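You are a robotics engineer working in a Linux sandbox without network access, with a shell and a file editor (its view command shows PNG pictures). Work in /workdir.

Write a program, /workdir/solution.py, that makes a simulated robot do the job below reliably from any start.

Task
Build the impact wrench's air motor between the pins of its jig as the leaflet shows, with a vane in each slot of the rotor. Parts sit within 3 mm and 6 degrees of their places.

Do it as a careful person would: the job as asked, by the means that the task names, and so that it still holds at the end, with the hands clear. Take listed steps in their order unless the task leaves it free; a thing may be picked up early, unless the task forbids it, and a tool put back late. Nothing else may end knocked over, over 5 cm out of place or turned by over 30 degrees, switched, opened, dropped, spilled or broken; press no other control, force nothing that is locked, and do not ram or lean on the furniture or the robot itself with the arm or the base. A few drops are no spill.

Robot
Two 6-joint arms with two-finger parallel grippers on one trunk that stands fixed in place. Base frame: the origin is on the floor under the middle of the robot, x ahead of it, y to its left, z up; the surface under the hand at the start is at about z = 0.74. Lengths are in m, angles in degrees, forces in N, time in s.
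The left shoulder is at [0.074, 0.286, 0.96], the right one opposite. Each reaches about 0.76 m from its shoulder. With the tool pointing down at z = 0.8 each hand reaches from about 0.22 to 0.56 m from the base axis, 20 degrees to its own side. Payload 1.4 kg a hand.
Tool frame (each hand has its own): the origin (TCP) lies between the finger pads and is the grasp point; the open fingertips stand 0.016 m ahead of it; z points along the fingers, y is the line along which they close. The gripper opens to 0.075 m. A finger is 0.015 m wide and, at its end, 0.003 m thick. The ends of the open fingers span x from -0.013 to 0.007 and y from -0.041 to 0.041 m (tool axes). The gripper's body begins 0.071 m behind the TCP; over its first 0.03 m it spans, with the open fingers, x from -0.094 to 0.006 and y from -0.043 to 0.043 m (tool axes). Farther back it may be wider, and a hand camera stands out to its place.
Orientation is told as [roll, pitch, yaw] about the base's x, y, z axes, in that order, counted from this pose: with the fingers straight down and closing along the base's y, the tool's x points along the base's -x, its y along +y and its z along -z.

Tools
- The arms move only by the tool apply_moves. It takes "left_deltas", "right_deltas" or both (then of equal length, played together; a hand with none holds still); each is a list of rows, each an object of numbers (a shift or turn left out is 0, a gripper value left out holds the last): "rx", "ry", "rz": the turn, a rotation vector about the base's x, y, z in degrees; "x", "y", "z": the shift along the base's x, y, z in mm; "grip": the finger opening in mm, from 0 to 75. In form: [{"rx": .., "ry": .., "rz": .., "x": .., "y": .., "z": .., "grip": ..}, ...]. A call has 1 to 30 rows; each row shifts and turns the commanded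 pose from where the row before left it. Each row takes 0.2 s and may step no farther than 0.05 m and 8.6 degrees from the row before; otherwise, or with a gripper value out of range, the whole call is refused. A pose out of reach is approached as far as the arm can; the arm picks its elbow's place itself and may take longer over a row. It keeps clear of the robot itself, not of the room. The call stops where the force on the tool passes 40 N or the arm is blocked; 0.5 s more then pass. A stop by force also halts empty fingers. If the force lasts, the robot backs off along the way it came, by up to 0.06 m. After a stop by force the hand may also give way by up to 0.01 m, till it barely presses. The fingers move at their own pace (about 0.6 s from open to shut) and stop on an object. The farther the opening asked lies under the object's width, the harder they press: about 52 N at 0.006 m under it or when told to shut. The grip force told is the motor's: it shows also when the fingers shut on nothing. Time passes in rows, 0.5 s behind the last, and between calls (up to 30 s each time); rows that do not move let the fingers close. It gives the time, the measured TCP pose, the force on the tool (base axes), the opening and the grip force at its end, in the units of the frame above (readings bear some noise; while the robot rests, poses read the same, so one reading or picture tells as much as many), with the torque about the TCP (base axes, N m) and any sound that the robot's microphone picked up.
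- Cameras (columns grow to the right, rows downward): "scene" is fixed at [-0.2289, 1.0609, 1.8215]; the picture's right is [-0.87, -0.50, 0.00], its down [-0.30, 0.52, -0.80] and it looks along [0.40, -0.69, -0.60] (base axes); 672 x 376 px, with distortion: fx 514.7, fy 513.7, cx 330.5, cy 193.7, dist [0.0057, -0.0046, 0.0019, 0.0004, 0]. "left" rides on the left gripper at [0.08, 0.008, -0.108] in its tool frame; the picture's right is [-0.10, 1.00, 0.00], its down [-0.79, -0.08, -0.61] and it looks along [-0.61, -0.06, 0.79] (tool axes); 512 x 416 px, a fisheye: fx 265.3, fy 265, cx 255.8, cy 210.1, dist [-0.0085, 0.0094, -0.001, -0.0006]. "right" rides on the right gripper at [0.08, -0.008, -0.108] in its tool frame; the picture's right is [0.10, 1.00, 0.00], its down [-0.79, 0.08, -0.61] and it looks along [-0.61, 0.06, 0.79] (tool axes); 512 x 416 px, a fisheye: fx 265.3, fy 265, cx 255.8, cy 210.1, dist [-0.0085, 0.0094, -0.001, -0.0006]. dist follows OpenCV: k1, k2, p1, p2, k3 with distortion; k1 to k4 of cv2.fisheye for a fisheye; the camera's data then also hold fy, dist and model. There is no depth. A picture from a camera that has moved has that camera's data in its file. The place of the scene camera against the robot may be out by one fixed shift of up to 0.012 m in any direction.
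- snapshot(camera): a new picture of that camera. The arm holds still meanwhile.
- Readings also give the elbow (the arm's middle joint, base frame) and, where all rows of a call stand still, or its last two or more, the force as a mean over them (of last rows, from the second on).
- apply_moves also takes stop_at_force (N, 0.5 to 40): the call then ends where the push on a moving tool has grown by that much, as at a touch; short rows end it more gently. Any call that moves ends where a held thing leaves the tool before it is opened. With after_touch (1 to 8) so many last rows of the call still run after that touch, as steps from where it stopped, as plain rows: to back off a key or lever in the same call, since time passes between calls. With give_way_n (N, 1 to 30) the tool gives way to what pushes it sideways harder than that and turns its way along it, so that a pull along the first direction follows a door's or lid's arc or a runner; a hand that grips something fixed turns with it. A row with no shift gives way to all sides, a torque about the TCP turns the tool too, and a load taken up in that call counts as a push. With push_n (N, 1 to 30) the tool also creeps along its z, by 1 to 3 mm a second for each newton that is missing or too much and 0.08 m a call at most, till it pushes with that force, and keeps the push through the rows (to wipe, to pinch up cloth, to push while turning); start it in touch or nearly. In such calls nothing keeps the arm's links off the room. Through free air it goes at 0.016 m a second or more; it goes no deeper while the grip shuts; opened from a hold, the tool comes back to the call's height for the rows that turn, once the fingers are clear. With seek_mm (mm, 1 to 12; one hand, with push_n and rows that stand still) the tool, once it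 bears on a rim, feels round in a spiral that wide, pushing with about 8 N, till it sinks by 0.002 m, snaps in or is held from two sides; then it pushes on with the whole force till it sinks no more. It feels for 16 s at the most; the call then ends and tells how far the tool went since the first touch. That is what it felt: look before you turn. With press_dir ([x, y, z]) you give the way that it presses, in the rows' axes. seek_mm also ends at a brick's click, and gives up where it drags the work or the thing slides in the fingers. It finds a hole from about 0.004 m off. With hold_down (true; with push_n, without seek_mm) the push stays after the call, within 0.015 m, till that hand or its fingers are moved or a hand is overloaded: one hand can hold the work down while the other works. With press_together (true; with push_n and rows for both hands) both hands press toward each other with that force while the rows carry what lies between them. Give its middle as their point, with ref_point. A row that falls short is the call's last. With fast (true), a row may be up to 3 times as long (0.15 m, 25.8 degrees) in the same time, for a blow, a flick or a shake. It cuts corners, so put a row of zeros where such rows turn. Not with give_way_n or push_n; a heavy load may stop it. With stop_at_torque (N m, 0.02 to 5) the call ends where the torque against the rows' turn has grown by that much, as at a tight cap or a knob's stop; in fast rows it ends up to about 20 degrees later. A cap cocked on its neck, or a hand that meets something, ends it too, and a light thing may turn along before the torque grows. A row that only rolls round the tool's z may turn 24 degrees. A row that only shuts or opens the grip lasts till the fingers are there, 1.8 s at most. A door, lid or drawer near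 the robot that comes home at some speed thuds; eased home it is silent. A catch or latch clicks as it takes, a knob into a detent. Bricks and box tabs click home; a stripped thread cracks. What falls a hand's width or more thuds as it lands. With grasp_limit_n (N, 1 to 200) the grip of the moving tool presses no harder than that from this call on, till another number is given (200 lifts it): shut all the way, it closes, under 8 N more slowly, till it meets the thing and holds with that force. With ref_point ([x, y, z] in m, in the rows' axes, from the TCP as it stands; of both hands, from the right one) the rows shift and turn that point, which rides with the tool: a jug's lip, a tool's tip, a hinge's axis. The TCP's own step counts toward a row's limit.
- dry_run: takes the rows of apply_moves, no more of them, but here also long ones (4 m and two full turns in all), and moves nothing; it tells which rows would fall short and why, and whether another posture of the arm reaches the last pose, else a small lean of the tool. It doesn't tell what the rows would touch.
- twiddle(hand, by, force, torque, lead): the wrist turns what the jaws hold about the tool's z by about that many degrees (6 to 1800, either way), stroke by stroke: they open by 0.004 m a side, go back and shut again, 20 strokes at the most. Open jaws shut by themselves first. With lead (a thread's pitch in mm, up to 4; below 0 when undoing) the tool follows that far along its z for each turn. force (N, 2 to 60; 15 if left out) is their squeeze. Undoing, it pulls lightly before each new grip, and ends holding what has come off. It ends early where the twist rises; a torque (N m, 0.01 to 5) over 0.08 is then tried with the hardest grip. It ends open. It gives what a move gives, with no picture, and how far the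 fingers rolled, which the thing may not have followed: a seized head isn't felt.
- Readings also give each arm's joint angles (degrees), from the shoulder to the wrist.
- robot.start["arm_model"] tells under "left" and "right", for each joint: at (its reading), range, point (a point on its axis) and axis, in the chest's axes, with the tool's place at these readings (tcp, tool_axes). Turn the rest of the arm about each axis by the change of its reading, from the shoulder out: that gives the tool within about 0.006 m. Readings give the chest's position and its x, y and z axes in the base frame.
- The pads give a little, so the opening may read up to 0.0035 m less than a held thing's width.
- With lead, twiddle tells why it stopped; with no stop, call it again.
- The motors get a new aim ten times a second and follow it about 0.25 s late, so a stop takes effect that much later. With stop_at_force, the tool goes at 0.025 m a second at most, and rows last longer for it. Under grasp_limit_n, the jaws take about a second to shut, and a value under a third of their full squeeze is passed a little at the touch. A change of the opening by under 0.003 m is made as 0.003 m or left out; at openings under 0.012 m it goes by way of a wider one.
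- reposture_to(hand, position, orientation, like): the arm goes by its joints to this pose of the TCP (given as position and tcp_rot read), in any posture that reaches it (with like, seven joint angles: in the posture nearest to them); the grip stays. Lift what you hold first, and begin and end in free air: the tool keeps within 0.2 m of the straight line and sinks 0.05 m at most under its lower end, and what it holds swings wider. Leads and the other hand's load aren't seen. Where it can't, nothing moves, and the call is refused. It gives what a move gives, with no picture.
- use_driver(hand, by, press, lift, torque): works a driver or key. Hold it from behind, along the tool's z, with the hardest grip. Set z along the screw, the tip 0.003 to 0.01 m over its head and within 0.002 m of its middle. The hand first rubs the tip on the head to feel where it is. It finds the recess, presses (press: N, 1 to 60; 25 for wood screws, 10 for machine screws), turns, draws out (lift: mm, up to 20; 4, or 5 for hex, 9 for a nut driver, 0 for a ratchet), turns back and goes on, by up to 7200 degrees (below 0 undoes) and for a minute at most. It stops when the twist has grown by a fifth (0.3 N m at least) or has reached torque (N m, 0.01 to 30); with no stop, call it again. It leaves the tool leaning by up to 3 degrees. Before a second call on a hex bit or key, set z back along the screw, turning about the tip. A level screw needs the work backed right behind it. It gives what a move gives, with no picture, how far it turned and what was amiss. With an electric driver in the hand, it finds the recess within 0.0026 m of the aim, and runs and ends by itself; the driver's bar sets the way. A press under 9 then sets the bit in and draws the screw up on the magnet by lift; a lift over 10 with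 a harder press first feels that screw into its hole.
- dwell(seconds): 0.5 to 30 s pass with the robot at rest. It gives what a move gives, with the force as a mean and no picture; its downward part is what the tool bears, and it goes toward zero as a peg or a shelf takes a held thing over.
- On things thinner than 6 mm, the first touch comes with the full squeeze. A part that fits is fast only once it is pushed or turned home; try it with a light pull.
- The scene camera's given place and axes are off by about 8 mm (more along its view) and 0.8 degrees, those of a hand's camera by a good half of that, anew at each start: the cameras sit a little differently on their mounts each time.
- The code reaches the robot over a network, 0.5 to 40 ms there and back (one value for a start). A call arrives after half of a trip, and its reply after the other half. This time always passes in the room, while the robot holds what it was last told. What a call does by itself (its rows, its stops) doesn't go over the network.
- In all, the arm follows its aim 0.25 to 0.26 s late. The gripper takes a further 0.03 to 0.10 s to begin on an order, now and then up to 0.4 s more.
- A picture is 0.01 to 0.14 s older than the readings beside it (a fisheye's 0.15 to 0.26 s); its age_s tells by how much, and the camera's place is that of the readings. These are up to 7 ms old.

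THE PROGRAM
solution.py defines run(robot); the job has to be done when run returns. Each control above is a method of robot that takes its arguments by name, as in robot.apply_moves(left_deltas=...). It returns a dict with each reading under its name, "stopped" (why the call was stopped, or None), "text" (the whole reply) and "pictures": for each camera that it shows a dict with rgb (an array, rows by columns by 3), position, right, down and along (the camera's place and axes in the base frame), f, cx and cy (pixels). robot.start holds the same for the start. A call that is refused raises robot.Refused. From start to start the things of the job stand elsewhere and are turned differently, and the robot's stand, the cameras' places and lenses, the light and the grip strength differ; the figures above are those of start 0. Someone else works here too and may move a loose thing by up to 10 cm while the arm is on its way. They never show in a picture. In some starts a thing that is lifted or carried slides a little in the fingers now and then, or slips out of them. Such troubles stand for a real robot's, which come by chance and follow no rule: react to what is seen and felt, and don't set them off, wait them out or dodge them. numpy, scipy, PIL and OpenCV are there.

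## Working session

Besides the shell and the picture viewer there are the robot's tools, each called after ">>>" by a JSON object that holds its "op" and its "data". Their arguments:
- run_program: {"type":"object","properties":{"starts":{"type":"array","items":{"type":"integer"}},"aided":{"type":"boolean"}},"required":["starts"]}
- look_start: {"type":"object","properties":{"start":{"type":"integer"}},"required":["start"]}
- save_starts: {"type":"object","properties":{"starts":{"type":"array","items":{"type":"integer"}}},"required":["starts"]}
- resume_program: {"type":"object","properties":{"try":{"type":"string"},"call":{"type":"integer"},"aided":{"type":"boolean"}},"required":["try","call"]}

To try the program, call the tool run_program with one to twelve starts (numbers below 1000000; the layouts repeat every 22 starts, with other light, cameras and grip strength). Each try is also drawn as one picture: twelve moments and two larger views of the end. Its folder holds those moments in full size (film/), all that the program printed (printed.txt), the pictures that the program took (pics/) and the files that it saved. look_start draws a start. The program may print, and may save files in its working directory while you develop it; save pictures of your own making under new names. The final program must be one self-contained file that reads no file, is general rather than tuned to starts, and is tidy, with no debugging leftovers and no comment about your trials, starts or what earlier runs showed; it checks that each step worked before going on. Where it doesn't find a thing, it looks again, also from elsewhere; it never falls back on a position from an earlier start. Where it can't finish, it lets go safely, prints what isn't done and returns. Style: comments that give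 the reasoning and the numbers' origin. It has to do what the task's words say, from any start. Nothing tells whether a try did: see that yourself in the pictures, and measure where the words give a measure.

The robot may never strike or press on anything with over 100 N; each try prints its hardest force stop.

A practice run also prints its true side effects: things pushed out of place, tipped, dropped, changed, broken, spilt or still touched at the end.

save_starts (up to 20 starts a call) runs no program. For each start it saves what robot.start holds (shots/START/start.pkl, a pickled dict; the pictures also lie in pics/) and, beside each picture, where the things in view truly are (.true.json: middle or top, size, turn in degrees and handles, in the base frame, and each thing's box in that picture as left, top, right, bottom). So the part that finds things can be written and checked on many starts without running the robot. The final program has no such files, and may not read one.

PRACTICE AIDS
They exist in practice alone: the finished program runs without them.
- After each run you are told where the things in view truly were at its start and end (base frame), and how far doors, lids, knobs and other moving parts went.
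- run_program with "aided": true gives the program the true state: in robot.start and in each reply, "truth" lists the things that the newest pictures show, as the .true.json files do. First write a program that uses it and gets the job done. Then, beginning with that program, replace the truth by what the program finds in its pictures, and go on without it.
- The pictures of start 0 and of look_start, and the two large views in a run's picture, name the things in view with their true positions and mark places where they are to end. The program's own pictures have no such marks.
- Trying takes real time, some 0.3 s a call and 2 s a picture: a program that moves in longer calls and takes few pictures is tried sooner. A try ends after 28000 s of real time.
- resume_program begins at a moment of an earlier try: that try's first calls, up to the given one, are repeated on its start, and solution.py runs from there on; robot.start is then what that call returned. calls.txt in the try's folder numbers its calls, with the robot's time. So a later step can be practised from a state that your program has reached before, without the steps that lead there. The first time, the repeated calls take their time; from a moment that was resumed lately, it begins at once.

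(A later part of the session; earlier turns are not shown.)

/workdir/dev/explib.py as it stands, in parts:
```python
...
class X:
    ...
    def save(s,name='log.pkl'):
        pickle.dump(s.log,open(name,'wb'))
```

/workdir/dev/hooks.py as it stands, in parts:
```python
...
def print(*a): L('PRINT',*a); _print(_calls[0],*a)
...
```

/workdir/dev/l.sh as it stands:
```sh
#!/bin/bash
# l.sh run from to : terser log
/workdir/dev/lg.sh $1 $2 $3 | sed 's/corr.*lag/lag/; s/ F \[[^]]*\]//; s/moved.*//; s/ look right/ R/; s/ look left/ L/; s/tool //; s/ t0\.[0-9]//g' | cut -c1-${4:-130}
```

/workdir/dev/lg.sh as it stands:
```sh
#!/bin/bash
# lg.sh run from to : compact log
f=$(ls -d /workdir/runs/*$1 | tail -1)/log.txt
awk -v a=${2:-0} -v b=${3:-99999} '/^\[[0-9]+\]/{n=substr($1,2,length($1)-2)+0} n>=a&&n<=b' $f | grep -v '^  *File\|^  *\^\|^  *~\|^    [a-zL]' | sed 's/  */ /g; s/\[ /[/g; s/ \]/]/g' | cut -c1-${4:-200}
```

```bash
cd /workdir && cat src/30_view.py
```

```text
# ---------------------------------------------------------------- pictures

class View:
    """One picture of a hand camera (a fisheye), and the camera's pose."""

    def __init__(self, picture):
        self.rgb = np.asarray(picture["rgb"]).astype(np.float32)
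        # The square root evens out the contrast of edges in dark and in bright places.
        self.tone = cv2.GaussianBlur(16 * np.sqrt(self.rgb + 8), (0, 0), 0.7)
        self.slopes = [cv2.Sobel(self.tone, -1, *d, scale=0.125) for d in ((1, 0), (0, 1))]
        self.focal = np.array([picture["f"], picture.get("fy", picture["f"])], float)
        self.middle = np.array([picture["cx"], picture["cy"]], float)
        self.lens = np.r_[np.asarray(picture["dist"], float)[3::-1], 1.0]
        axes = np.column_stack([picture["right"], picture["down"], picture["along"]])
        self.told = Pose(1000 * np.asarray(picture["position"]), Rotation.from_matrix(axes).as_matrix())
        self.pose, self.tool, self.hand, self.anchored = self.told, None, [], False

    def place(self, tool, mount, carried):
        """Sets where the tool was; `carried` lists the (shape, pose) of what rode on it."""
        self.tool, self.pose = tool, tool @ mount
        self.hand = [(shape, tool @ pose) for shape, pose in carried]

    @cached_property
    def colours(self):
        """Logarithms of red to green, of blue to green, and of green, each counted from the green table's.
        That takes out the light and the camera's cast."""
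        red, green, blue = np.log(cv2.GaussianBlur(self.rgb, (0, 0), 0.8) + 6).transpose(2, 0, 1)
        colours = np.stack([red - green, blue - green, green], -1)
        lit = colours[green > np.median(green)]
        greenness = -np.maximum(lit[:, 0], lit[:, 1])
        return colours - np.median(lit[greenness > np.percentile(greenness, 80)], axis=0)

    def pixels(self, points):
        q = (points - self.pose.p) @ self.pose.R
        r = np.maximum(np.hypot(q[..., 0], q[..., 1]), 1e-9)
        angle = np.arctan2(r, q[..., 2])
        return q[..., :2] * (angle * np.polyval(self.lens, angle ** 2) / r)[..., None] * self.focal + self.middle

    def rays(self, pixels):
        q = (np.asarray(pixels, float) - self.middle) / self.focal
        r = np.maximum(np.linalg.norm(q, axis=-1), 1e-9)
        angle = r
        for _ in range(4):
            angle = r / np.polyval(self.lens, angle ** 2)
        return np.concatenate([q * (np.sin(angle) / r)[..., None], np.cos(angle)[..., None]], -1) @ self.pose.R.T

    def shows(self, pixels, margin=4):
        """Inside the frame, and inside the lens's image circle (275 px across its radius)."""
        height, width = self.rgb.shape[:2]
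        return ((pixels > margin).all(-1) & (pixels < np.array([width, height]) - 1 - margin).all(-1)
                & (np.linalg.norm(pixels - self.middle, axis=-1) < 272 - margin))

    def sample(self, image, pixels):
        flat = pixels.reshape(len(pixels), -1, 2).astype(np.float32)
        values = cv2.remap(image, flat, None, cv2.INTER_CUBIC, borderMode=cv2.BORDER_REPLICATE)
        return values.reshape(pixels.shape[:-1] + image.shape[2:])

    def trace(self, edges):
        """Where edges lie in the picture, and the unit vector from each toward its left side."""
        at = self.pixels(edges[:, :3])
        along = unit(self.pixels(edges[:, :3] + 0.1 * edges[:, 3:6]) - at)
        return at, along[:, ::-1] * [1, -1]

    def per_mm(self, points, directions):
        """How many pixels each point moves along its direction in the picture for 1 mm along x, y and z."""
        at = self.pixels(points)
        return np.column_stack([((self.pixels(points + 0.1 * e) - at) * directions).sum(1) for e in (EX, EY, EZ)]) / 0.1

    def find_edges(self, at, across, kinds, reach):
        """How far across (px) the nearest clear edge lies from each place, and its contrast."""
        offsets = np.arange(-reach - 1.5, reach + 1.6, 0.5)
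        grid = at[:, None] + offsets[None, :, None] * across[:, None]
        along = (across[:, ::-1] * [-1, 1])[:, None]
        profile = sum(self.sample(self.tone, grid + s * along) for s in (-1, 0, 1)) / 3
        slope = contrast(profile[:, 2:] - profile[:, :-2], kinds)
        before, here, after = slope[:, :-2], slope[:, 1:-1], slope[:, 2:]
        offsets = offsets[2:-2]
        merit = np.where((here >= before) & (here > after), here / (here + 10), 0)
        merit = merit * np.exp(-0.5 * (offsets / (0.7 * reach + 0.3)) ** 2)
        best = (np.arange(len(at)), merit.argmax(1))
        bend = np.maximum(2 * here[best] - before[best] - after[best], 1e-6)
        fine = np.clip((after[best] - before[best]) / (2 * bend), -0.5, 0.5)
        return offsets[best[1]] + 0.5 * fine, np.where(merit[best] > 0, here[best], 0)


def pixels_for(view, point, length):
    """About how many pixels a length spans at this point."""
    return int(np.clip(view.focal[0] * length / np.linalg.norm(point - view.pose.p), 5, 32))


def contrast(change, kinds):
    """How much of a change of colour (edges first, colours last) is of each edge's kind."""
    shape = (-1,) + (1,) * (change.ndim - 2)
    signed = (change * KINDS[kinds.astype(int)].reshape(shape + (3,))).sum(-1)
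    return np.where(kinds.reshape(shape) == ANY, np.linalg.norm(change, axis=-1), np.maximum(signed, 0))


def hidden(points, eye, things, grow):
    """Which points one of the (shape, pose) things hides from `eye`."""
    out = np.zeros(len(points), bool)
    for shape, pose in things:
        back = pose.inv()
        local, local_eye = back @ points, back @ eye
        for solid in shape.solids:
            out |= solid.hides(local, local_eye, grow)
    return out


def visible_edges(view, shape, pose, others=()):
    """The edges of a shape (in its own frame) that the camera should see."""
    edges = shape.edges(pose.inv() @ view.pose.p)
    points = pose @ edges[:, :3]
    keep = view.shows(view.pixels(points)) & ~hidden(points, view.pose.p, [(shape, pose)], -0.3)
    # Other things are taken a little larger, so that their outlines are not mistaken for this one's.
    keep &= ~hidden(points, view.pose.p, view.hand + list(others), 0.8)
    return edges[keep]


def edge_equations(view, edges, origin, reach):
    """For edges placed in the room: how far (px) the picture wants each moved, how the six
    numbers of a move about `origin` do that, and how clear each edge is (0 to 1)."""
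    at, across = view.trace(edges)
    offset, strength = view.find_edges(at, across, edges[:, 6], reach)
    slope = view.per_mm(edges[:, :3], across)
    rows = np.c_[slope, np.radians(np.cross(edges[:, :3] - origin, slope))]
    return offset, rows, strength ** 2 / (strength ** 2 + 3.0 ** 2)


def covariance(spread):
    """Of a pose, from six deviations along the room's axes (or a covariance already)."""
    return np.diag(np.square(spread, dtype=float)) if np.ndim(spread) == 1 else spread


def along(shift, by):
    """The covariance of a pose that may be off by this move."""
    return np.outer(np.r_[shift, by], np.r_[shift, by])


class Fit:
    """A pose found in a picture. `score` is the share of the expected edges that were there,
    `count` how many were expected, `information` the inverse covariance that they give."""

    def __init__(self, pose, score=0.0, count=0, information=np.zeros((6, 6))):
        self.pose, self.score, self.count, self.information = pose, score, count, information


def fit(views, shape, pose, spread, others=(), reaches=(4, 3, 2, 1.5, 1.2), expected=None):
    """Moves a shape till its edges lie on those of a view, or of a list of views.

    `spread` tells how far it may lie from `expected`.
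    """
    expected = expected or pose
    prior = np.linalg.inv(covariance(spread))
    for reach in reaches:
        sights = [(view, placed(visible_edges(view, shape, pose, others), pose)) for view in np.atleast_1d(views)]
        equations = [edge_equations(view, edges, pose.p, reach) for view, edges in sights if len(edges) >= 8]
        if not equations:
            return Fit(pose)
        offset, rows, clear = (np.concatenate(parts) for parts in zip(*equations))
        pull, step = prior @ expected.minus(pose), np.zeros(6)
        for scale in (0.6, 0.4, 0.3, 0.3):
            weight = clear / (1 + ((offset - rows @ step) / (scale * reach)) ** 2) ** 2
            # Neighbouring samples err together, so each counts as if good to 1 px only.
            information = rows.T @ (rows * weight[:, None])
            step = np.linalg.solve(information + prior, rows.T @ (weight * offset) + pull)
        pose = pose.moved(step[:3], step[3:])
    score = np.mean(clear * np.exp(-0.5 * ((offset - rows @ step) / 0.6) ** 2))
    return Fit(pose, score, len(rows), information)


def edge_merits(view, shape, pose, others, radius):
    """How well a shape's edges match when they are shifted in the picture by up to `radius` px (rows, columns), and their middle."""
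    edges = placed(visible_edges(view, shape, pose, others), pose)
    if len(edges) < 8:
        return np.zeros((1, 1), np.float32), pose.p
    edges = edges[::max(1, len(edges) // 150)]
    at, across = view.trace(edges)
    gx, gy = view.slopes
    steps = np.arange(-radius, radius + 1)
    u = np.clip(np.round(at[:, 0, None, None]).astype(int) + steps[None, None, :], 0, gx.shape[1] - 1)
    v = np.clip(np.round(at[:, 1, None, None]).astype(int) + steps[None, :, None], 0, gx.shape[0] - 1)
    nx, ny = (across[:, k, None, None, None].astype(np.float32) for k in (0, 1))
    su, sv = gx[v, u], gy[v, u]
    with_it, against = contrast(su * nx + sv * ny, edges[:, 6]), np.linalg.norm(su * ny - sv * nx, axis=3)
    return (np.maximum(with_it - against, 0) / (with_it + 4)).mean(0), edges[:, :3].mean(0)


def slide_to_edges(view, shape, pose, spread, others, radius, keep):
    """The best few poses among those that differ from `pose` by a shift in the picture, with their merits."""
    merit, middle = edge_merits(view, shape, pose, others, radius)
    peaks = np.argwhere(merit == cv2.dilate(merit, np.ones((5, 5))))
    peaks = peaks[np.argsort(-merit[tuple(peaks.T)])[:keep]]
    rays = view.rays(view.pixels(middle) + peaks[:, ::-1] - len(merit) // 2)
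    # Along each ray, the place that the spread makes likeliest.
    weighted = np.linalg.solve(covariance(spread)[:3, :3], rays.T).T
    distances = weighted @ (middle - view.pose.p) / (weighted * rays).sum(1)
    return [Fit(pose.moved(view.pose.p + distance * ray - middle), merit[tuple(peak)]) for distance, ray, peak in zip(distances, rays, peaks)]


def slide_in_views(views, shape, pose):
    """The pose shifted, by up to 24 mm sideways and 12 mm in height, to where its edges match best in all these views."""
    steps = np.arange(-24, 25, 1.5)
    shifts, total = np.stack(np.meshgrid(steps, steps, steps[8:-8]), -1).reshape(-1, 3), 0
    for view in views:
        merit, middle = edge_merits(view, shape, pose, (), pixels_for(view, pose.p, 28))
        at = np.round(view.pixels(middle + shifts) - view.pixels(middle)).astype(int) + len(merit) // 2
        # The views agree to about 1 mm only.
        merit = np.pad(cv2.dilate(merit, np.ones((3, 3))), 1)
        total = total + merit[tuple(np.clip(at + 1, 0, len(merit) - 1).T[::-1])]
    return Fit(pose.moved(shifts[total.argmax()]), total.max() / len(views))


def best(fits):
    return max(fits, key=lambda found: found.score, default=Fit(Pose()))


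def ranked(fits, count):
    return sorted(fits, key=lambda found: -found.score)[:count]


def search(view, shape, poses, spread, others=(), radius=12, keep=2):
    """The best fit that starts within `radius` px of one of these poses."""
    starts = [start for pose in poses for start in slide_to_edges(view, shape, pose, spread, others, radius, keep)]
    rough = [fit(view, shape, start.pose, spread, others, (4, 2.5, 1.5)) for start in ranked(starts, 6)]
    return best(fit(view, shape, found.pose, spread, others, (2.5, 1.5, 1.2, 1.2)) for found in ranked(rough, 3))


def spin_to_marks(view, shape, pose, others, within=180.0, keep=2):
    """The best few of the poses that differ from `pose` by a turn about the shape's axis."""
    within = min(within, shape.SYMMETRY / 2)
    poses = [pose @ upright((0, 0, 0), angle) for angle in np.arange(-within, within, 3.0)]
    marks = [placed(shape.marks(turned.inv() @ view.pose.p), turned) for turned in poses]
    edges, owner = np.vstack(marks), np.repeat(np.arange(len(poses)), [len(some) for some in marks])
    seen = view.shows(view.pixels(edges[:, :3])) & ~hidden(edges[:, :3], view.pose.p, view.hand + list(others), 0.8)
    seen &= np.concatenate([~hidden(some[:, :3], view.pose.p, [(shape, turned)], -0.3) for some, turned in zip(marks, poses)])
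    if not seen.any():
        return [pose]
    offset, strength = view.find_edges(*view.trace(edges[seen]), edges[seen, 6], 2)
    there = strength / (strength + 6) * np.exp(-0.5 * (offset / 1.2) ** 2)
    merit = np.bincount(owner[seen], there, len(poses)) / (np.bincount(owner[seen], minlength=len(poses)) + 10)
    peaks = np.flatnonzero((merit >= np.roll(merit, 1)) & (merit >= np.roll(merit, -1)))
    return [poses[k] for k in peaks[np.argsort(-merit[peaks])[:keep]]]


def locate(view, shape, poses, spread, others=(), radius=12, within=180.0):
    """Like `search`; a round thing may also be turned about its axis by up to `within`."""
    if not shape.SYMMETRY:
        return search(view, shape, poses, spread, others, radius)
    rough = search(view, Only(shape, shape.outline), poses, spread, others, radius)
    if rough.score < 0.3:
        return rough
    spread = covariance(spread) + along(np.zeros(3), 5 * rough.pose.R[:, 2])
    return best(fit(view, shape, pose, spread, others, (2.5, 2, 1.5, 1.2, 1.2))
                for pose in spin_to_marks(view, shape, rough.pose, others, within))


def measure_mount(picture, told):
    """Where a hand's camera truly sits in the tool frame, from the outlines of the open fingers.

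    It is off by some millimetres and tenths of a degree. The fingers are tried at several distances,
    since their two edges are easily mixed up.
    """
    view, hand = View(picture), Hand(OPEN)
    view.pose, hand.solids = told, []
    spread = [4, 4, 4, 0.45, 0.45, 0.45]
    starts = [start for depth in (-10, -5, 0, 5, 10)
              for start in slide_to_edges(view, hand, Pose(depth * told.R[:, 2]), spread, (), 30, 1)]
    found = best(fit(view, hand, start.pose, spread, (), (6, 4, 3, 2, 1.5, 1.2), Pose()) for start in starts)
    return Fit(found.pose.inv() @ told, found.score)


class Plan:
    """What some views show of the level plane at one height, as a map with 2 mm cells.

    `test` picks out colours; `marked` tells for each cell what share of the views that see it show
    such a colour. A view doesn't see a cell if its line of sight meets something that is known.
    """
    CELL = 2.0

    def __init__(self, views, corner, size, height, known, test):
        x, y = np.meshgrid(*(np.arange(low, low + length, self.CELL) for low, length in zip(corner, size)), indexing="ij")
        self.points = np.stack([x, y, height + 0 * x], -1)
        seeing, marking = np.zeros(x.shape), np.zeros(x.shape)
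        for view in views:
            eye, pixels = view.pose.p, view.pixels(self.points)
            feet = eye + (self.points[::2, ::2] - eye) * eye[2] / max(eye[2] - height, 1)
            covered = hidden(feet.reshape(-1, 3), eye, view.hand + known, 2.5).reshape(feet.shape[:2])
            seen = view.shows(pixels) & ~covered.repeat(2, 0).repeat(2, 1)[:len(x), :x.shape[1]]
            seeing += seen
            marking += seen & test(*np.moveaxis(view.sample(view.colours, pixels), -1, 0))
        self.seen, self.marked = seeing > 0, marking / np.maximum(seeing, 1)

    def at(self, cells, points):
        index = np.round((points[..., :2] - self.points[0, 0, :2]) / self.CELL).astype(int)
        return cells[tuple(np.moveaxis(np.clip(index, 0, np.array(cells.shape) - 1), -1, 0))]

    def share(self, kernel):
        """How much of what is seen of a kernel around each cell is marked; mostly unseen counts as little."""
        weights = (kernel / kernel.sum()).astype(np.float32)
        total = lambda cells: cv2.filter2D(cells.astype(np.float32), -1, weights, borderType=cv2.BORDER_CONSTANT)
        return total(self.marked) / np.maximum(total(self.seen), 0.45)

    def spots(self, shape, yaws, count):
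        """Poses on the table at which a shape's footprint is marked and a band around it is not, the clearest first."""
        reach = self.CELL * (np.linalg.norm(shape.points[:, :2], axis=1).max() // self.CELL + 8)
        steps = np.arange(-reach, reach + 1, self.CELL)
        around = np.stack(np.meshgrid(steps, steps, [2.0], indexing="ij"), -1)[:, :, 0]
        gaps = [Hull(shape.points).gap(upright((0, 0, 0), -yaw) @ around) for yaw in yaws]
        merits = np.array([self.share(gap < 0) - 1.3 * self.share((gap > 2) & (gap < 14)) for gap in gaps])
        merit = cv2.GaussianBlur(merits.max(0), (0, 0), 1.5)
        peaks = np.argwhere((merit == cv2.dilate(merit, np.ones((21, 21)))) & (merit > 0.08))
        return [upright(self.points[i, j] * [1, 1, 0], yaws[merits[:, i, j].argmax()])
                for i, j in peaks[np.argsort(-merit[tuple(peaks.T)])[:count]]]
```

```bash
cd /workdir && python - <<'E'
from PIL import Image
import glob
fs=sorted(glob.glob('runs/044_start333/pics/*.png'))
sel=[f for f in fs if 205<=int(f.split('/')[-1][:3])<=260]
print([s.split('/')[-1] for s in sel])
ims=[Image.open(f).convert('RGB') for f in sel]
ims=ims[:2]+ims[-10:]
W=Image.new('RGB',(512*4,416*3))
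for i,im in enumerate(ims[:12]): W.paste(im,(512*(i%4),416*(i//4)))
W.save('tmp/a.png')
E
sed -n 1,126p src/20_shapes.py | grep -n "class Hand" ; grep -n "class Hand" -A42 src/25_parts.py
```

```text
['207_right.png', '210_right.png', '213_right.png', '216_right.png', '220_right.png', '224_right.png', '228_right.png', '231_right.png', '235_right.png', '240_right.png', '245_left.png', '248_left.png', '252_left.png', '255_left.png', '259_left.png']
45:class Hand(Shape):
46-    """The gripper in the tool frame, at one opening; `whole` adds what its own camera never sees."""
47-
48-    def __init__(self, opening, whole=False):
49-        self.half = opening / 2
50-        self.solids = [block(-98, 8, -62, 62, -140, -55)]
51-        for side in (1, -1):
52-            ends = [(6.5, 16, 2.7), (-6.5, 16, 2.7), (6.5, -10, 7.2), (-26, -10, 7.2)]
53-            roots = [(6.5, -10, 7.2), (-26, -10, 7.2), (6.5, -50, 23.5), (-58, -37, 18), (6.5, -62, 23.5), (-88, -62, 23.5)]
54-            for corners in (ends, roots):
55-                self.solids.append(Hull([(x, side * (self.half + y), z) for x, z, thick in corners for y in (0, thick)]))
56-        if whole:
57-            camera = Pose((80, 0, -108), turn(EY * -37.6)) @ block(-16, 16, -26, 26, -30, 5).corners
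58-            self.solids += [Hull(np.vstack([camera, block(0, 8, -26, 26, -150, -120).corners])), block(-85, -5, -40, 40, -240, -140)]
59-
60-    def edges(self, eye):
61-        """The fingers' outlines: their outer edge on the camera's side, the tip, and the far edge of the pad."""
62-        outer = [(6.5, 22.1, -46), (6.5, 7.2, -10), (6.5, 2.65, 15.8), (6.5, 0.45, 15.8)]
63-        inner = [(-7.0, 0.45, 15), (-20, 0.45, 0), (-33, 0.45, -20)]
64-        return np.vstack([path([(x, side * (self.half + y), z) for x, y, z in corners[::side]], DARK)
65-                          for side in (1, -1) for corners in (outer, inner)])
66-
67-
68-class Jig(Shape):
69-    """The blue plate with its seat; the two pins stand on the y axis. FOOT and BRIM are where its chamfered edges show."""
70-    NAME = "jig"
71-    HALF_X, HALF_Y, FOOT, BASE = 42.2, 50.15, 1.4, 5.8
72-    SEAT_R, BRIM, SEAT, HOLE_R = 29.1, 14.5, 16.0, 6.8
73-    SCREW_X, SCREW_Y, SCREW_Z, SCREW_R = 34.2, 42.25, 8.7, 3.9
74-    LABEL_0, LABEL_1, LABEL_Y = -40.5, -30.8, 26.3
75-    PIN_Y, PIN_R, PIN_TOP = 25.6, 1.85, 84.5
76-
77-    def __init__(self):
78-        self.solids = [block(-self.HALF_X, self.HALF_X, -self.HALF_Y, self.HALF_Y, 0, self.BASE),
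79-                       Round(self.SEAT_R, 0, self.BRIM, bore=self.HOLE_R)]
80-        self.solids += [Round(self.PIN_R, 0, self.PIN_TOP, (0, y)) for y in (-self.PIN_Y, self.PIN_Y)]
81-
82-    def edges(self, eye):
83-        rim = rectangle(-self.HALF_X, self.HALF_X, -self.HALF_Y, self.HALF_Y, self.FOOT, BLUE, 2.5)
84-        rim[np.cross(rim[:, 3:6], eye - rim[:, :3])[:, 2] > 0, 2] = self.BASE  # far sides show their upper edge
85-        out = [rim, rectangle(self.LABEL_0, self.LABEL_1, -self.LABEL_Y, self.LABEL_Y, self.BASE, BRIGHT, 2.5),
86-               arc(self.SEAT_R, self.BRIM, step=3), arc(self.HOLE_R, self.BRIM, DARK)]
87-        out += [arc(self.SCREW_R, self.SCREW_Z, BRIGHT, centre=(a * self.SCREW_X, b * self.SCREW_Y))
```

View /workdir/tmp/a.png

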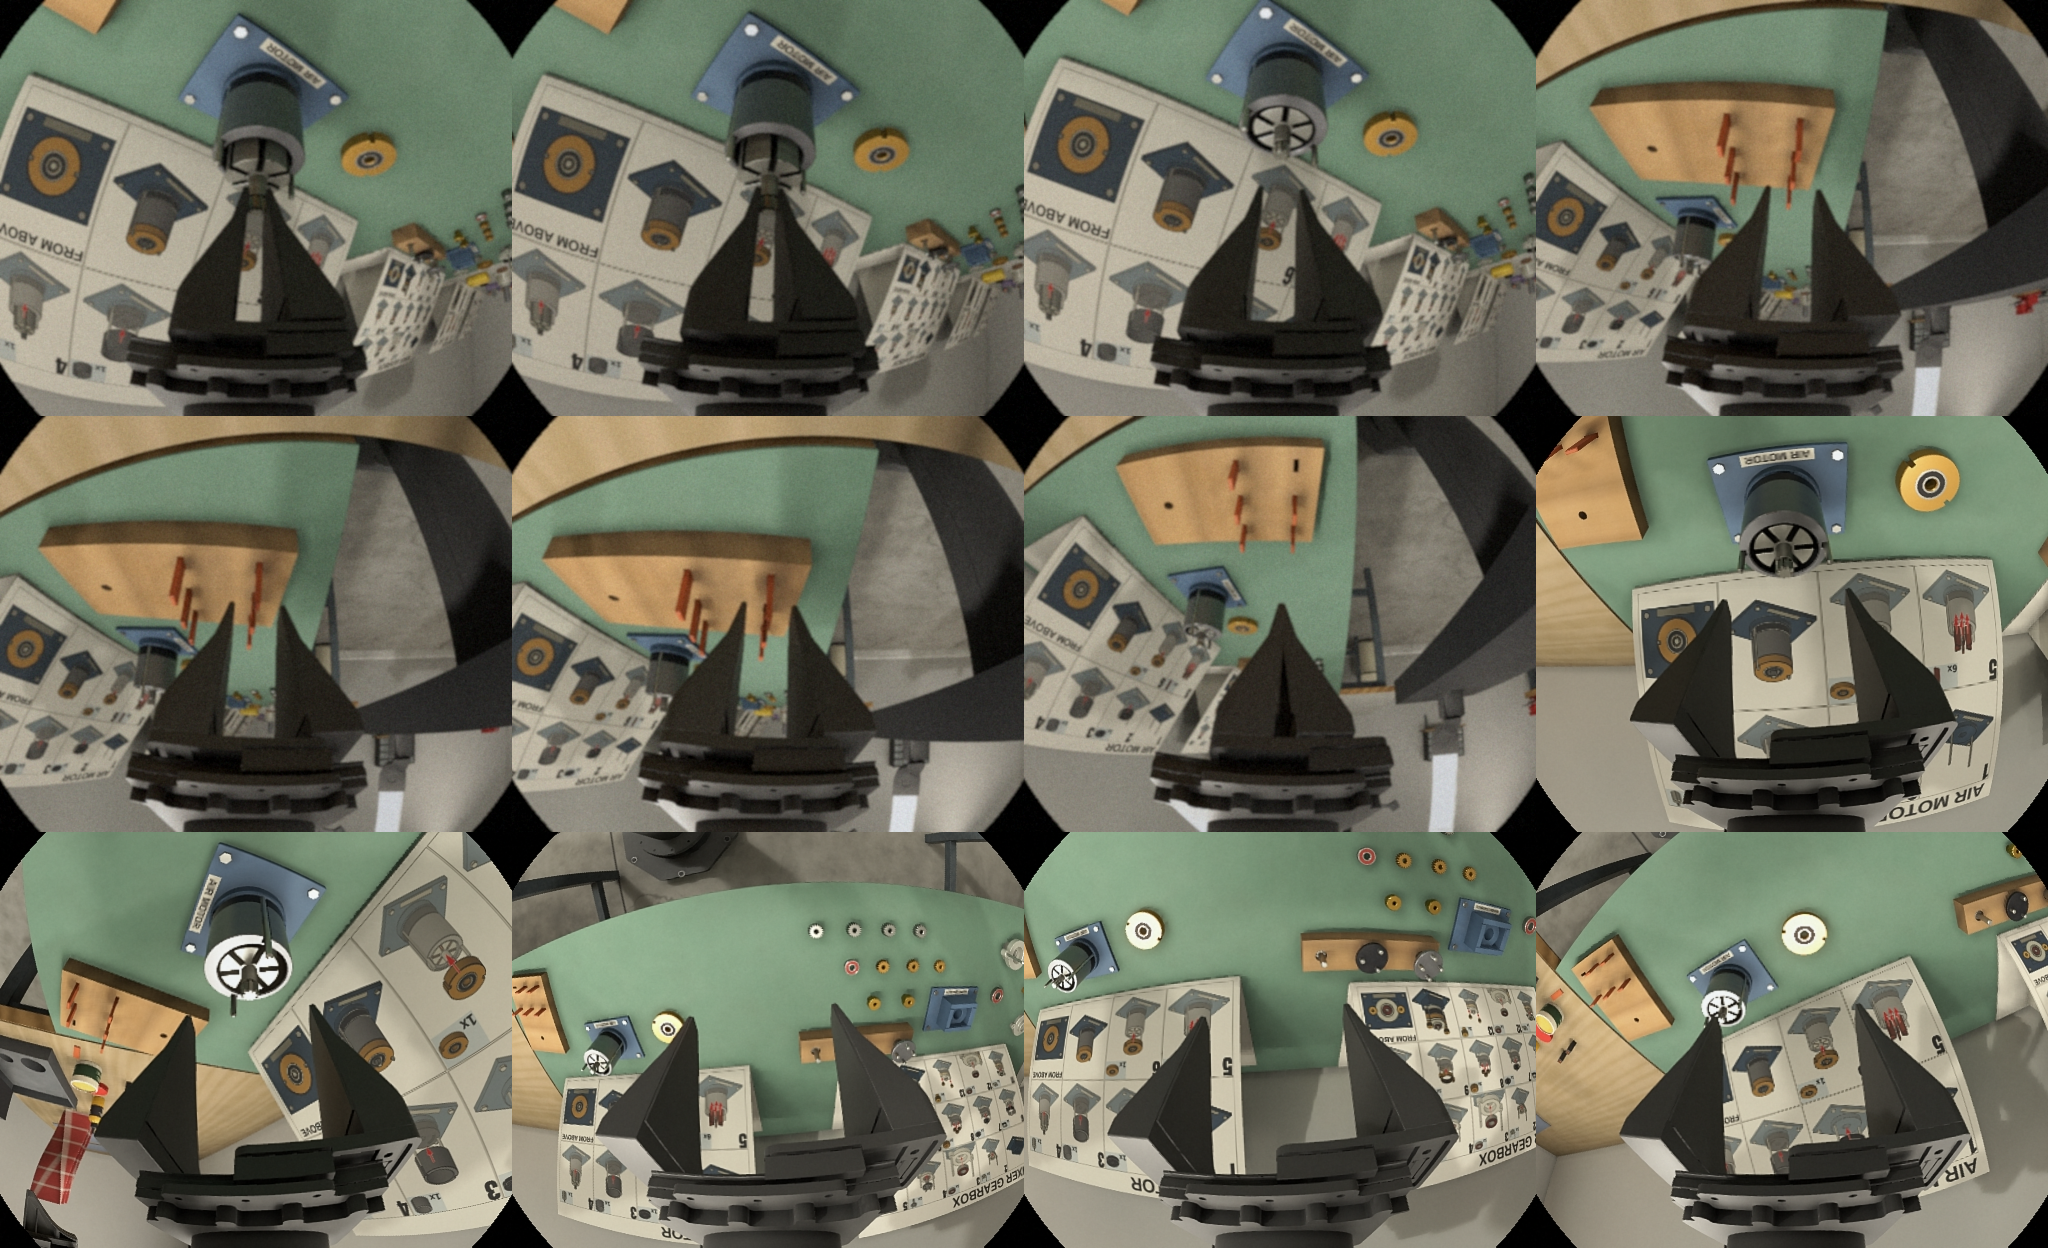

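```bash
cd /workdir && cat dev/common.py dev/ck.py dev/hooks.py dev/drops.py; cat src/40_chain.py | sed -n 1,40p; grep -n "def on_table" -A8 src/*.py; grep -n "KINDS" -B1 -A6 src/20_shapes.py
```

```text
import sys, glob, pickle, json, os
sys.path.insert(0,'/workdir/tmp'); sys.path.insert(0,'/workdir/dev')
from sheet import sheet
for _f in sorted(glob.glob('/workdir/src/*.py')): exec(compile(open(_f).read(),_f,'exec'))
exec(open('/workdir/dev/data.py').read())
np.set_printoptions(precision=2,suppress=True,linewidth=170)
def overlay(view,items,sc=3,crop=None,gamma=0.7,rot=True,pad=25):
    """items: list of world edge arrays"""
    pts=[view.pixels(e[:,:3]) for e in items]
    if crop is None:
        a=np.vstack(pts); lo=np.maximum(a.min(0)-pad,0).astype(int); hi=np.minimum(a.max(0)+pad,[512,416]).astype(int); crop=[*lo,*hi]
    im=(255*(view.rgb[crop[1]:crop[3],crop[0]:crop[2],::-1]/255)**gamma).astype(np.uint8)
    if sc is None or sc>20: sc=min(8,(sc or 600)/max(im.shape[:2]))
    im=cv2.resize(im,None,fx=sc,fy=sc,interpolation=cv2.INTER_CUBIC)
    cols=[(0,0,255),(255,0,255),(255,255,0),(0,255,255),(0,255,0),(255,0,0)]
    for k,p in enumerate(pts):
        for q in p: cv2.circle(im,tuple((((q-crop[:2]+.5)*sc-.5)*16).astype(int)),14,cols[k%6],-1,cv2.LINE_AA,4)
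    return cv2.rotate(im,cv2.ROTATE_180) if rot else im
from kin import rpy2R
def mount0(h):
    sg=1 if h=='left' else -1
    return Pose([80,7.7*sg,-108.3],Rotation.from_matrix(np.array([[-97*sg,995,0],[-787,-77*sg,-612],[-609,-60*sg,791]]).T/1000).as_matrix())
def fit_dims(cls,names,obs,iters=(2,1.5,1.5,1.2,1.2,1.2),prior=.5):
    """obs: list of [view, pose, others]"""
    def make(d):
        s=cls.__new__(cls); s.__dict__.update(zip(names,d)); s.__init__(); return s
    d=np.array([getattr(cls,n) for n in names],float)
    for reach in iters:
        H=np.eye(len(d))*prior; g=np.zeros(len(d)); K=[]; rs=[]; sh=make(d); shs=[make(d+1e-4*e) for e in np.eye(len(d))]
        for v,pose,others in obs:
            eye=pose.inv()@v.pose.p; e=sh.edges(eye); P=pose@e[:,:3]
            keep=v.shows(v.pixels(P))&~hidden(P,v.pose.p,[(sh,pose)],-.3)&~hidden(P,v.pose.p,others,.8)
            off,B,clear=edge_equations(v,placed(e,pose),pose.p,reach); w=np.sqrt(clear)*keep/(1+(off/(.4*reach))**2)
            def dP(s):
                e2=s.edges(eye)
                return ((e2[:,:3]-e[:,:3])@pose.R.T/1e-4*B[:,:3]).sum(1) if len(e2)==len(e) else np.zeros(len(e))
            A=np.column_stack([dP(s) for s in shs])*w[:,None]; B=B*w[:,None]; r=off*w; rs.append(off[keep&(clear>.6)])
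            Bi=np.linalg.solve(B.T@B+np.eye(6)*.2,B.T); Ap=A-B@Bi@A; H+=Ap.T@Ap; g+=Ap.T@(r-B@Bi@r); K.append((A,Bi,r))
        dd=np.linalg.solve(H,g); d=d+dd
        for o,(A,Bi,r) in zip(obs,K): y=Bi@(r-A@dd); o[1]=o[1].moved(y[:3],y[3:])
    print(cls.__name__,dict(zip(names,d.round(2).tolist())),'med',np.median(np.abs(np.concatenate(rs))).round(3))
    return make(d)
exec(open('/workdir/dev/common.py').read())
class _Un(pickle.Unpickler):
    def persistent_load(s,i): return None if i[0]=='@' else globals()[i]
def load_ck(run,what,nth=0):
    L=open(f'/workdir/runs/{run}/log.txt').read().split('\n'); n=int([l for l in L if "STEP ['"+what in l and 'doubt' not in l][nth].split(']')[0][1:])
    j=Job.__new__(Job); j.__dict__.update(_Un(open(f'/workdir/runs/{run}/ck{n}.pkl','rb')).load()); j.n=n; return j
RUNS={int(f.split('start')[1])%22:os.path.basename(f) for f in sorted(glob.glob('/workdir/runs/03[467]_start*'))}

# ---- development hooks (not part of the final program)
import pickle, time, traceback, builtins, os, glob
np.set_printoptions(precision=1,suppress=True,linewidth=170)
_log=open('log.txt','w'); _n=[0]; _t0=time.process_time(); _calls=[0]
def L(*a):
    builtins.print(f'[{_calls[0]}]',*a,file=_log,flush=True)
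_print=print
def print(*a): L('PRINT',*a); _print(_calls[0],*a)
_names={'black end plate':'black','motor cylinder':'cyl','slotted rotor':'rotor','bronze end plate':'bronze','fibre vane':'vane','vane rack':'rack'}
TRUTH={}
class Spy:
    def __init__(s,r): s.r=r; s.start=r.start; s.Refused=r.Refused; s.truth=None
    def __getattr__(s,n):
        f=getattr(s.r,n)
        def g(**k):
            _calls[0]+=1; o=f(**k)
            for l in o.get('text','').split('\n'):
                if 'short' in l or 'reach' in l: L('TEXT',l[:200])
            if o.get('stopped') or 'sound' in o.get('text','').lower() or 'hear' in o.get('text','').lower(): L('STOP/SOUND',n,o.get('stopped'),[l for l in o['text'].split('\n') if 'sound' in l.lower() or 'hear' in l.lower()])
            if n=='snapshot':
                s.pic=o['pictures'][k['camera']]; s.picn=_calls[0]; t=o.get('truth')
                if t: TRUTH[s.picn]=[(_names[x['name']],*np.round(1000*np.array(x['centre'])).astype(int).tolist(),int(x['yaw']),int(x['tilt'])) for x in (t['things'] if isinstance(t,dict) else t) if x['name'] in _names]
            return o
        return g
VIEWS={}
def P(p): return f'{p.p} y{p.yaw:.1f} t{p.tilt:.1f}' if p else 'None'
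_look=Bench.look
def look(self,arm,*a):
    v=_look(self,arm,*a)
    v.n=self.robot.picn; VIEWS[v.n]=state(self,arm,v.tool); v.rec=VIEWS[v.n]
    L('look',arm.side,'A' if v.anchored else '-','tool',v.tool.p,'corr',v.tool.minus(self.calibration.true(arm,arm.reading)),'lag',arm.reading.minus(arm.aim)[:3],'open %.1f'%arm.opening,'F',arm.force,('held '+P(v.tool@arm.held.grip)) if arm.held else '')
    return v
def things_of(b): return [(type(t.shape).__name__,(t.pose.p,t.pose.R) if t.pose else None,(t.grip.p,t.grip.R) if t.grip else None) for t in b.things]
def state(b,arm,tool):
    return dict(pic=b.robot.pic,side=arm.side,tool=(tool.p,tool.R),mount=(arm.mount.p,arm.mount.R),opening=arm.opening,things=things_of(b))
Bench.look=look
def seeing(name):
    f=getattr(Bench,name)
    def see(self,view,thing,*a,**k):
        before=thing.pose; ok=f(self,view,thing,*a,**k)
        if thing is self.jig or name=='see' and thing.holder is self.jig: return ok
        if thing.holder is self.rack:
            if not ok: L('  see vane False')
            return ok
        L(' ',name,thing.shape.NAME,ok,'%.2f/%d'%(_last[0].score,_last[0].count),P(thing.pose if ok else _last[0].pose),'moved',thing.pose.minus(before) if before and ok else '')
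        if hasattr(view,'rec'): view.rec['things']=things_of(self)
        return ok
    setattr(Bench,name,see)
seeing('see'); seeing('see_seated')
_last=[None]; _locate=locate
def locate(*a,**k):
    _last[0]=_locate(*a,**k); return _last[0]
_find=Bench.find
def find(self,thing,*a):
    ok=_find(self,thing,*a); L('find',thing.shape.NAME,ok,P(thing.pose) if ok else '','cpu %.0f'%(time.process_time()-_t0))
    if thing is self.leaflet or not ok:
        for k,v in enumerate(self.overview): VIEWS[10000*self.surveys+k]=dict(pic=v.pic,side='',tool=(v.tool.p,v.tool.R),mount=((v.tool.inv()@v.pose).p,(v.tool.inv()@v.pose).R),opening=75,things=things_of(self))
    return ok
Bench.find=find
_ff=find_fallen
def find_fallen(views,shape,spot,known):
    t=time.process_time(); f=_ff(views,shape,spot,known); L('  fallen',shape.NAME,[v.n for v in views],'spot',spot.p,'%.2f'%f.score,P(f.pose),'head %.0f'%heading(f.pose.R[:,2]),'%.0fs'%(time.process_time()-t)); return f
_vi=View.__init__
def vi(self,pic): _vi(self,pic); self.pic=pic
View.__init__=vi
_mg=Bench.measure_grip
def mg(self,view,thing,others):
    before=thing.grip; _mg(self,view,thing,others)
    f=fit(view,thing.shape,thing.grip,play_in_grip(thing),others,(1.2,)); L('  grip %.2f/%d'%(f.score,f.count),thing.grip.minus(before))
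Bench.measure_grip=mg
_sf=vane_off_hub
def vane_off_hub(view,pose):
    r=_sf(view,pose); L('  slot %.0f'%pose.yaw,r if r is None else '%.1f'%r); return r
_plan=Handling.plan
def plan(self,thing,*a,**k):
    t=time.process_time(); m=_plan(self,thing,*a,**k)
    def att(T): z=T.R[:,2]; yaw=heading(np.cross(T.R[:,1],EZ)); return f'yaw {yaw:.0f} lean {np.degrees(np.arctan2(z@level(yaw),-z[2])):.0f}'
    if m: L('plan',thing.shape.NAME,m.arm.side,'merit %.0f'%m.merit,'pick',att(thing.pose@m.grasp),'set',att(m.goal@m.grasp),'goal',P(m.goal),'%.1fs'%(time.process_time()-t))
    else: L('plan',thing.shape.NAME,'none %.1fs'%(time.process_time()-t))
    return m
Handling.plan=plan
def traced(cls,name):
    f=getattr(cls,name)
    def g(self,*a,**k):
        L('>>',name,*[P(x) if isinstance(x,Pose) else x for x in a if isinstance(x,(Pose,int,float))])
        try: r=f(self,*a,**k)
        except Trouble as e: L('<< TROUBLE',name,e); raise
        if name=='lower': L('<<',name,'%.1f'%r[2])
        return r
    setattr(cls,name,g)
for _m in ('align','lower','let_go','close_on','set_down','enter','seat'): traced(Handling,_m)
_miss=Handling.miss
def miss(self,*a,**k):
    m=_miss(self,*a,**k); L('  miss',m); return m
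Handling.miss=miss
# checkpoints: tmp/resume.txt names one to go on from
class _Pk(pickle.Pickler):
    def persistent_id(s,o):
        if isinstance(o,type) and globals().get(o.__name__) is o and o.__module__==Pose.__module__: return o.__name__
        if isinstance(o,Spy): return '@robot'
        if isinstance(o,View): return '@view'
class _Un(pickle.Unpickler):
    def persistent_load(s,i): return s.robot if i=='@robot' else None if i=='@view' else globals()[i]
_step=Job.step
def step(self):
    with open(f'ck{_calls[0]}.pkl','wb') as f: _Pk(f).dump(self.__dict__)
    L('STEP',self.missing()[:1],len(self.missing()),'doubt' if self.in_doubt else ''); _step(self)
Job.step=step
_ji=Job.__init__
def ji(self,robot):
    if robot.start['time_s']>0.5:
        f=open('/workdir/tmp/resume.txt').read().strip(); u=_Un(open(f,'rb')); u.robot=robot; self.__dict__.update(u.load()); _calls[0]=int(os.path.basename(f)[2:-4])
    else: _ji(self,robot)
Job.__init__=ji
_run=run
def run(robot):
    try: _run(Spy(robot))
    except BaseException:
        L(traceback.format_exc()); _print(traceback.format_exc()[-600:])
    finally:
        L('cpu %.0f'%(time.process_time()-_t0)); pickle.dump(VIEWS,open('views.pkl','wb')); pickle.dump(TRUTH,open('truth.pkl','wb'))
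_fg=Arm.fingers
def fg(self,o):
    _fg(self,o)
    if o==0: L('  shut at %.1f'%self.opening)
Arm.fingers=fg
# forced drops: the fingers open at a random point of a carry to the jig
import random
DROPS={'black end plate':1,'cylinder':1,'rotor':3,'bronze end plate':0}
_follow=Arm.follow
_armed=[None]
def follow(self,aims,pace,turning=6.0):
    if _armed[0] is None or not self.held: return _follow(self,aims,pace,turning)
    share=_armed[0]; _armed[0]=None
    rows=[]; play=self.play; self.play=rows.extend; _follow(self,aims,pace,turning); del self.play
    length=np.cumsum([np.linalg.norm([r['x'],r['y'],r['z']]) for r in rows]); k=int(np.searchsorted(length,share*length[-1]))
    rows[k]['grip']=min(75,self.opening+14); thing,self.held=self.held,None
    self.play(rows[:k+4]); self.aim=self.reading; self.fingers(0); self.held=thing
    L('FORCED drop',thing.shape.NAME,'share %.2f'%share)
    self.take_readings(self.robot.dwell(seconds=0.5))
Arm.follow=follow
_put=Job.put_in
def put_in(self,move,*a):
    name=move.thing.shape.NAME
    if DROPS.get(name):
        DROPS[name]-=1; _armed[0]=_rng.uniform(0.15,1)
    return _put(self,move,*a)
Job.put_in=put_in
_fv=Job.fit_vane
def fit_vane(self):
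    print('rotor is in'); self.empty=[]; self.bronze.holder=self.jig
Job.fit_vane=fit_vane
_init=Job.__init__
def init(self,robot):
    global _rng
    _rng=random.Random(int(os.getcwd().split('start')[-1])); _init(self,robot)
Job.__init__=init

# ---------------------------------------------------------------- an arm's joints

def angle_about(axis, a, b):
    """The angle from a to b about an axis that is square to both."""
    return np.degrees(np.arctan2((np.cross(a, b) * axis).sum(-1), (a * b).sum(-1)))


class Chain:
    """The arm as the robot tells it: a waist, three parallel joints (shoulder, elbow, wrist),
    a sideways joint, and the tool's roll, whose axes meet."""
    # Close to a straight elbow (14 degrees) the tool lies centimetres from where it is read.
    LEAST_ELBOW = 30.0

    def __init__(self, model, chest):
        used = [0, 1, 3, 4, 5, 6]  # the model lists a seventh joint that these arms lack
        mirrored = np.sign(model["axis"][0][2])  # the left arm counts three of its joints the other way
        signs = np.array([mirrored, 1, 1, 1, mirrored, mirrored])[:, None]
        self.at = np.array(model["at"])[used] * signs[:, 0]
        self.low, self.high = np.sort(np.array(model["range"])[used] * signs).T
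        self.low[2] = self.LEAST_ELBOW
        self.points = chest @ (1000 * np.array(model["point"])[used])
        self.axes = unit(np.array(model["axis"])[used] * signs) @ chest.R.T
        self.tool = chest @ Pose(1000 * np.array(model["tcp"]), Rotation.from_matrix(np.transpose(model["tool_axes"])).as_matrix())
        waist, shoulder, elbow, wrist, sideways, roll = self.points
        centre = roll + (sideways - roll) @ self.axes[5] * self.axes[5]
        self.centre = self.tool.inv() @ centre
        self.shoulder = np.linalg.norm((shoulder - waist)[:2]), shoulder[2]
        self.links = np.linalg.norm([elbow - shoulder, wrist - elbow, centre - wrist], axis=1)
        self.zero = self.at - self._angles(self.tool.p, self.tool.R)

    def forward(self, joints):
        """The tool's pose, and a point on each joint's axis with its direction."""
        pose, points, axes = Pose(), [], []
        for point, axis, R in zip(self.points, self.axes, turn(self.axes * (joints - self.at)[:, None])):
            points.append(pose @ point)
            axes.append(pose.R @ axis)
            pose = pose @ Pose(point - R @ point, R)
        return pose @ self.tool, np.array(points), np.array(axes)

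src/20_shapes.py:118:def on_table(shape, pose):
src/20_shapes.py-119-    """The pose raised or lowered till the shape rests on the table."""
src/20_shapes.py-120-    return pose.moved(-EZ * (pose @ shape.points)[:, 2].min())
src/20_shapes.py-121-
src/20_shapes.py-122-
src/20_shapes.py-123-def spun(edges, angles):
src/20_shapes.py-124-    """Copies of some edges, turned about z."""
src/20_shapes.py-125-    return np.vstack([placed(edges, upright((0, 0, 0), a)) for a in angles])
src/20_shapes.py-126-
75-ANY, BRIGHT, DARK, BLUE, RED, NOT_GREEN = range(6)
76:KINDS = unit(np.array([(0, 0, 0), (1, 1, 1), (-1, -1, -1), (-0.3, -0.7, 1), (1, -0.8, -0.2), (0.7, -1, 0.3)], np.float32))
77-
78-
79-def line(a, b, kind=ANY, step=2.0, margin=0.6):
80-    a, b = np.array(a, float), np.array(b, float)
81-    length = np.linalg.norm(b - a)
82-    count = max(2, int(round(length / step)))
```

```bash
cd /workdir && dev/l.sh 044_start333 440 525 160 | cut -c1-150 | head -60; ls runs/043*
```

```text
[442] grip 0.51/51 [0.2 0. 0.2 0. -0. 0.]
[442] L A [-20.9 -13.1 113.9] lag [-0.2 0.8 1.9] open 2.0 held [-11.8 -8. 70.3] y30.9
[442] see_seated rotor True 0.77/123 [-0.1 -0.9 28.1] y32.1 
[442] miss [-1.2 0.1 -0.8 -0. 0. -1.2]
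[445] grip 0.50/51 [0. -0. 0. -0. -0. 0.]
[445] L A [-20.1 -13.2 113.7] lag [0. 1.3 1.3] open 2.0 held [-10.9 -7.7 70.1] y32.1
[445] see_seated rotor True 0.77/142 [0. -0.8 28.] y31.1 
[445] miss [-0.4 -0.2 -0.9 0.1 -0.3 1.]
[445] >> lower [-12.5 0. 33.] y-0.0
[448] L A [-20.1 -12.9 104.] lag [0.9 2.1 0.9] open 2.0 held [-11. -7.5 60.4] y30.9
[448] see_seated rotor True 0.80/118 [-0.1 -0.8 28.1] y31.0 
[448] miss [-0.3 -0.2 -0.7 0.3 -0.1 -0.1]
[448] << lower -0.7
[448] >> seat [-12.5 0. 27.] y-0.0
[448] >> lower [-12.5 0. 27.] y-0.0
[451] L A [-20.9 -12.4 97.5] lag [0.4 2.8 0.6] open 2.0 held [-11.6 -7.3 53.9] y30.5
[451] see_seated rotor True 0.82/85 [-0.1 -0.9 28.1] y30.6 
[451] miss [-0.6 0.3 -1.2 0.1 -0.1 -0.1]
[451] << lower -1.2
[451] >> lower [-10.4 0. 15.] y-0.0
[454] L A [-19.5 -12.3 88.] lag [-0.1 1.8 2.3] open 2.0 held [-10.3 -7. 44.4] y30.6
[454] see_seated rotor True 0.78/54 [-0.1 -1.1 28.1] y31.0 
[454] miss [-1.4 0.2 1.3 0.2 -0.3 -0.4]
[454] << lower 1.3
[454] >> let_go
[458] L A [-18.7 -12.1 113.4] lag [0.4 1.7 0.6] open 12.9 
[458] see_seated rotor True 0.70/153 [-0.1 -1. 28.1] y31.8 
[458] slot -148 1.2
[458] STEP ['vane'] 2 
[458] PRINT a vane is not to be found; looking again
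[458] STEP ['vane'] 2 doubt
[463] L A [0.8 -0.3 120.8] lag [1. 1.1 2.5] open 12.9 
[463] see_seated rotor True 0.84/183 [0.3 -0.6 28.1] y31.0 
[463] slot 31 None
[463] slot 91 1.5
[463] slot 151 1.8
[463] slot -149 0.6
[463] slot -89 0.4
[466] L A [-1.3 0.5 117.8] lag [-0.2 1.3 0.4] open 12.9 
[466] see_seated rotor True 0.83/156 [0. -0.1 28.1] y31.0 
[466] slot -29 -0.2
[493] find rack True [-82.6 -160.2 1.6] y-100.8 cpu 111
[493] find bronze end plate True [-12.9 119.9 1.] y50.0 cpu 112
[493] STEP ['vane'] 2 
[493] PRINT a vane is not to be found; looking again
[493] STEP ['vane'] 2 doubt
[519] find rack True [-83.2 -160.6 3.] y-100.9 cpu 117
[519] find bronze end plate True [-12.8 119.6 1.2] y52.0 cpu 118
[519] STEP ['vane'] 2 
[519] PRINT a vane is not to be found; looking again
[519] STEP ['vane'] 2 doubt
runs/043_start287:
calls.txt
ck0.pkl
ck111.pkl
ck142.pkl
ck153.pkl
ck199.pkl
ck234.pkl
ck26.pkl
ck269.pkl
ck304.pkl
ck339.pkl
ck374.pkl
ck409.pkl
ck61.pkl
ck77.pkl
film
film.png
log.txt
pics
printed.txt
solution.py
truth.pkl
views.pkl

runs/043_start293:
calls.txt
ck0.pkl
ck111.pkl
ck184.pkl
ck245.pkl
ck293.pkl
ck338.pkl
ck37.pkl
ck379.pkl
ck448.pkl
ck492.pkl
ck505.pkl
ck526.pkl
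ck530.pkl
ck550.pkl
ck562.pkl
ck598.pkl
ck614.pkl
ck626.pkl
ck659.pkl
ck663.pkl
ck69.pkl
ck701.pkl
ck712.pkl
ck750.pkl
film
film.png
log.txt
pics
printed.txt
solution.py
truth.pkl
views.pkl

runs/043_start321:
calls.txt
ck0.pkl
ck103.pkl
ck151.pkl
ck193.pkl
ck243.pkl
ck26.pkl
ck289.pkl
ck349.pkl
ck400.pkl
ck453.pkl
ck67.pkl
film
film.png
log.txt
pics
printed.txt
solution.py
truth.pkl
views.pkl

runs/043_start322:
calls.txt
ck0.pkl
ck1030.pkl
ck1042.pkl
ck1078.pkl
ck1094.pkl
ck1106.pkl
ck1142.pkl
ck121.pkl
ck158.pkl
ck235.pkl
ck255.pkl
ck35.pkl
ck376.pkl
ck41.pkl
ck425.pkl
ck462.pkl
ck479.pkl
ck538.pkl
ck585.pkl
ck652.pkl
ck695.pkl
ck732.pkl
ck814.pkl
ck85.pkl
ck871.pkl
ck907.pkl
ck919.pkl
ck959.pkl
ck979.pkl
ck991.pkl
film
film.png
log.txt
pics
printed.txt
solution.py
truth.pkl
views.pkl

runs/043_start323:
calls.txt
ck0.pkl
ck102.pkl
ck161.pkl
ck176.pkl
ck233.pkl
ck26.pkl
ck274.pkl
ck317.pkl
ck337.pkl
ck397.pkl
ck441.pkl
ck487.pkl
ck537.pkl
ck574.pkl
ck61.pkl
ck785.pkl
ck811.pkl
ck837.pkl
ck863.pkl
ck889.pkl
ck915.pkl
ck941.pkl
film
film.png
log.txt
pics
printed.txt
solution.py
truth.pkl
views.pkl

runs/043_start324:
calls.txt
ck0.pkl
ck102.pkl
ck148.pkl
ck166.pkl
ck234.pkl
ck26.pkl
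ck294.pkl
ck332.pkl
ck372.pkl
ck390.pkl
ck422.pkl
ck460.pkl
ck497.pkl
ck543.pkl
ck578.pkl
ck58.pkl
ck604.pkl
ck630.pkl
ck656.pkl
ck682.pkl
ck708.pkl
ck734.pkl
film
film.png
log.txt
pics
printed.txt
solution.py
truth.pkl
views.pkl

runs/043_start325:
calls.txt
ck0.pkl
ck1007.pkl
ck1033.pkl
ck1059.pkl
ck1085.pkl
ck324.pkl
ck343.pkl
ck36.pkl
ck424.pkl
ck469.pkl
ck507.pkl
ck527.pkl
ck584.pkl
ck622.pkl
ck665.pkl
ck67.pkl
ck708.pkl
ck742.pkl
ck929.pkl
ck955.pkl
ck98.pkl
ck981.pkl
film
film.png
log.txt
pics
printed.txt
solution.py
truth.pkl
views.pkl

runs/043_start326:
calls.txt
ck0.pkl
ck113.pkl
ck179.pkl
ck195.pkl
ck249.pkl
ck297.pkl
ck338.pkl
ck35.pkl
ck354.pkl
ck410.pkl
ck445.pkl
ck489.pkl
ck530.pkl
ck567.pkl
ck67.pkl
ck752.pkl
ck778.pkl
ck804.pkl
ck830.pkl
ck856.pkl
ck882.pkl
ck908.pkl
film
film.png
log.txt
pics
printed.txt
solution.py
truth.pkl
views.pkl
```

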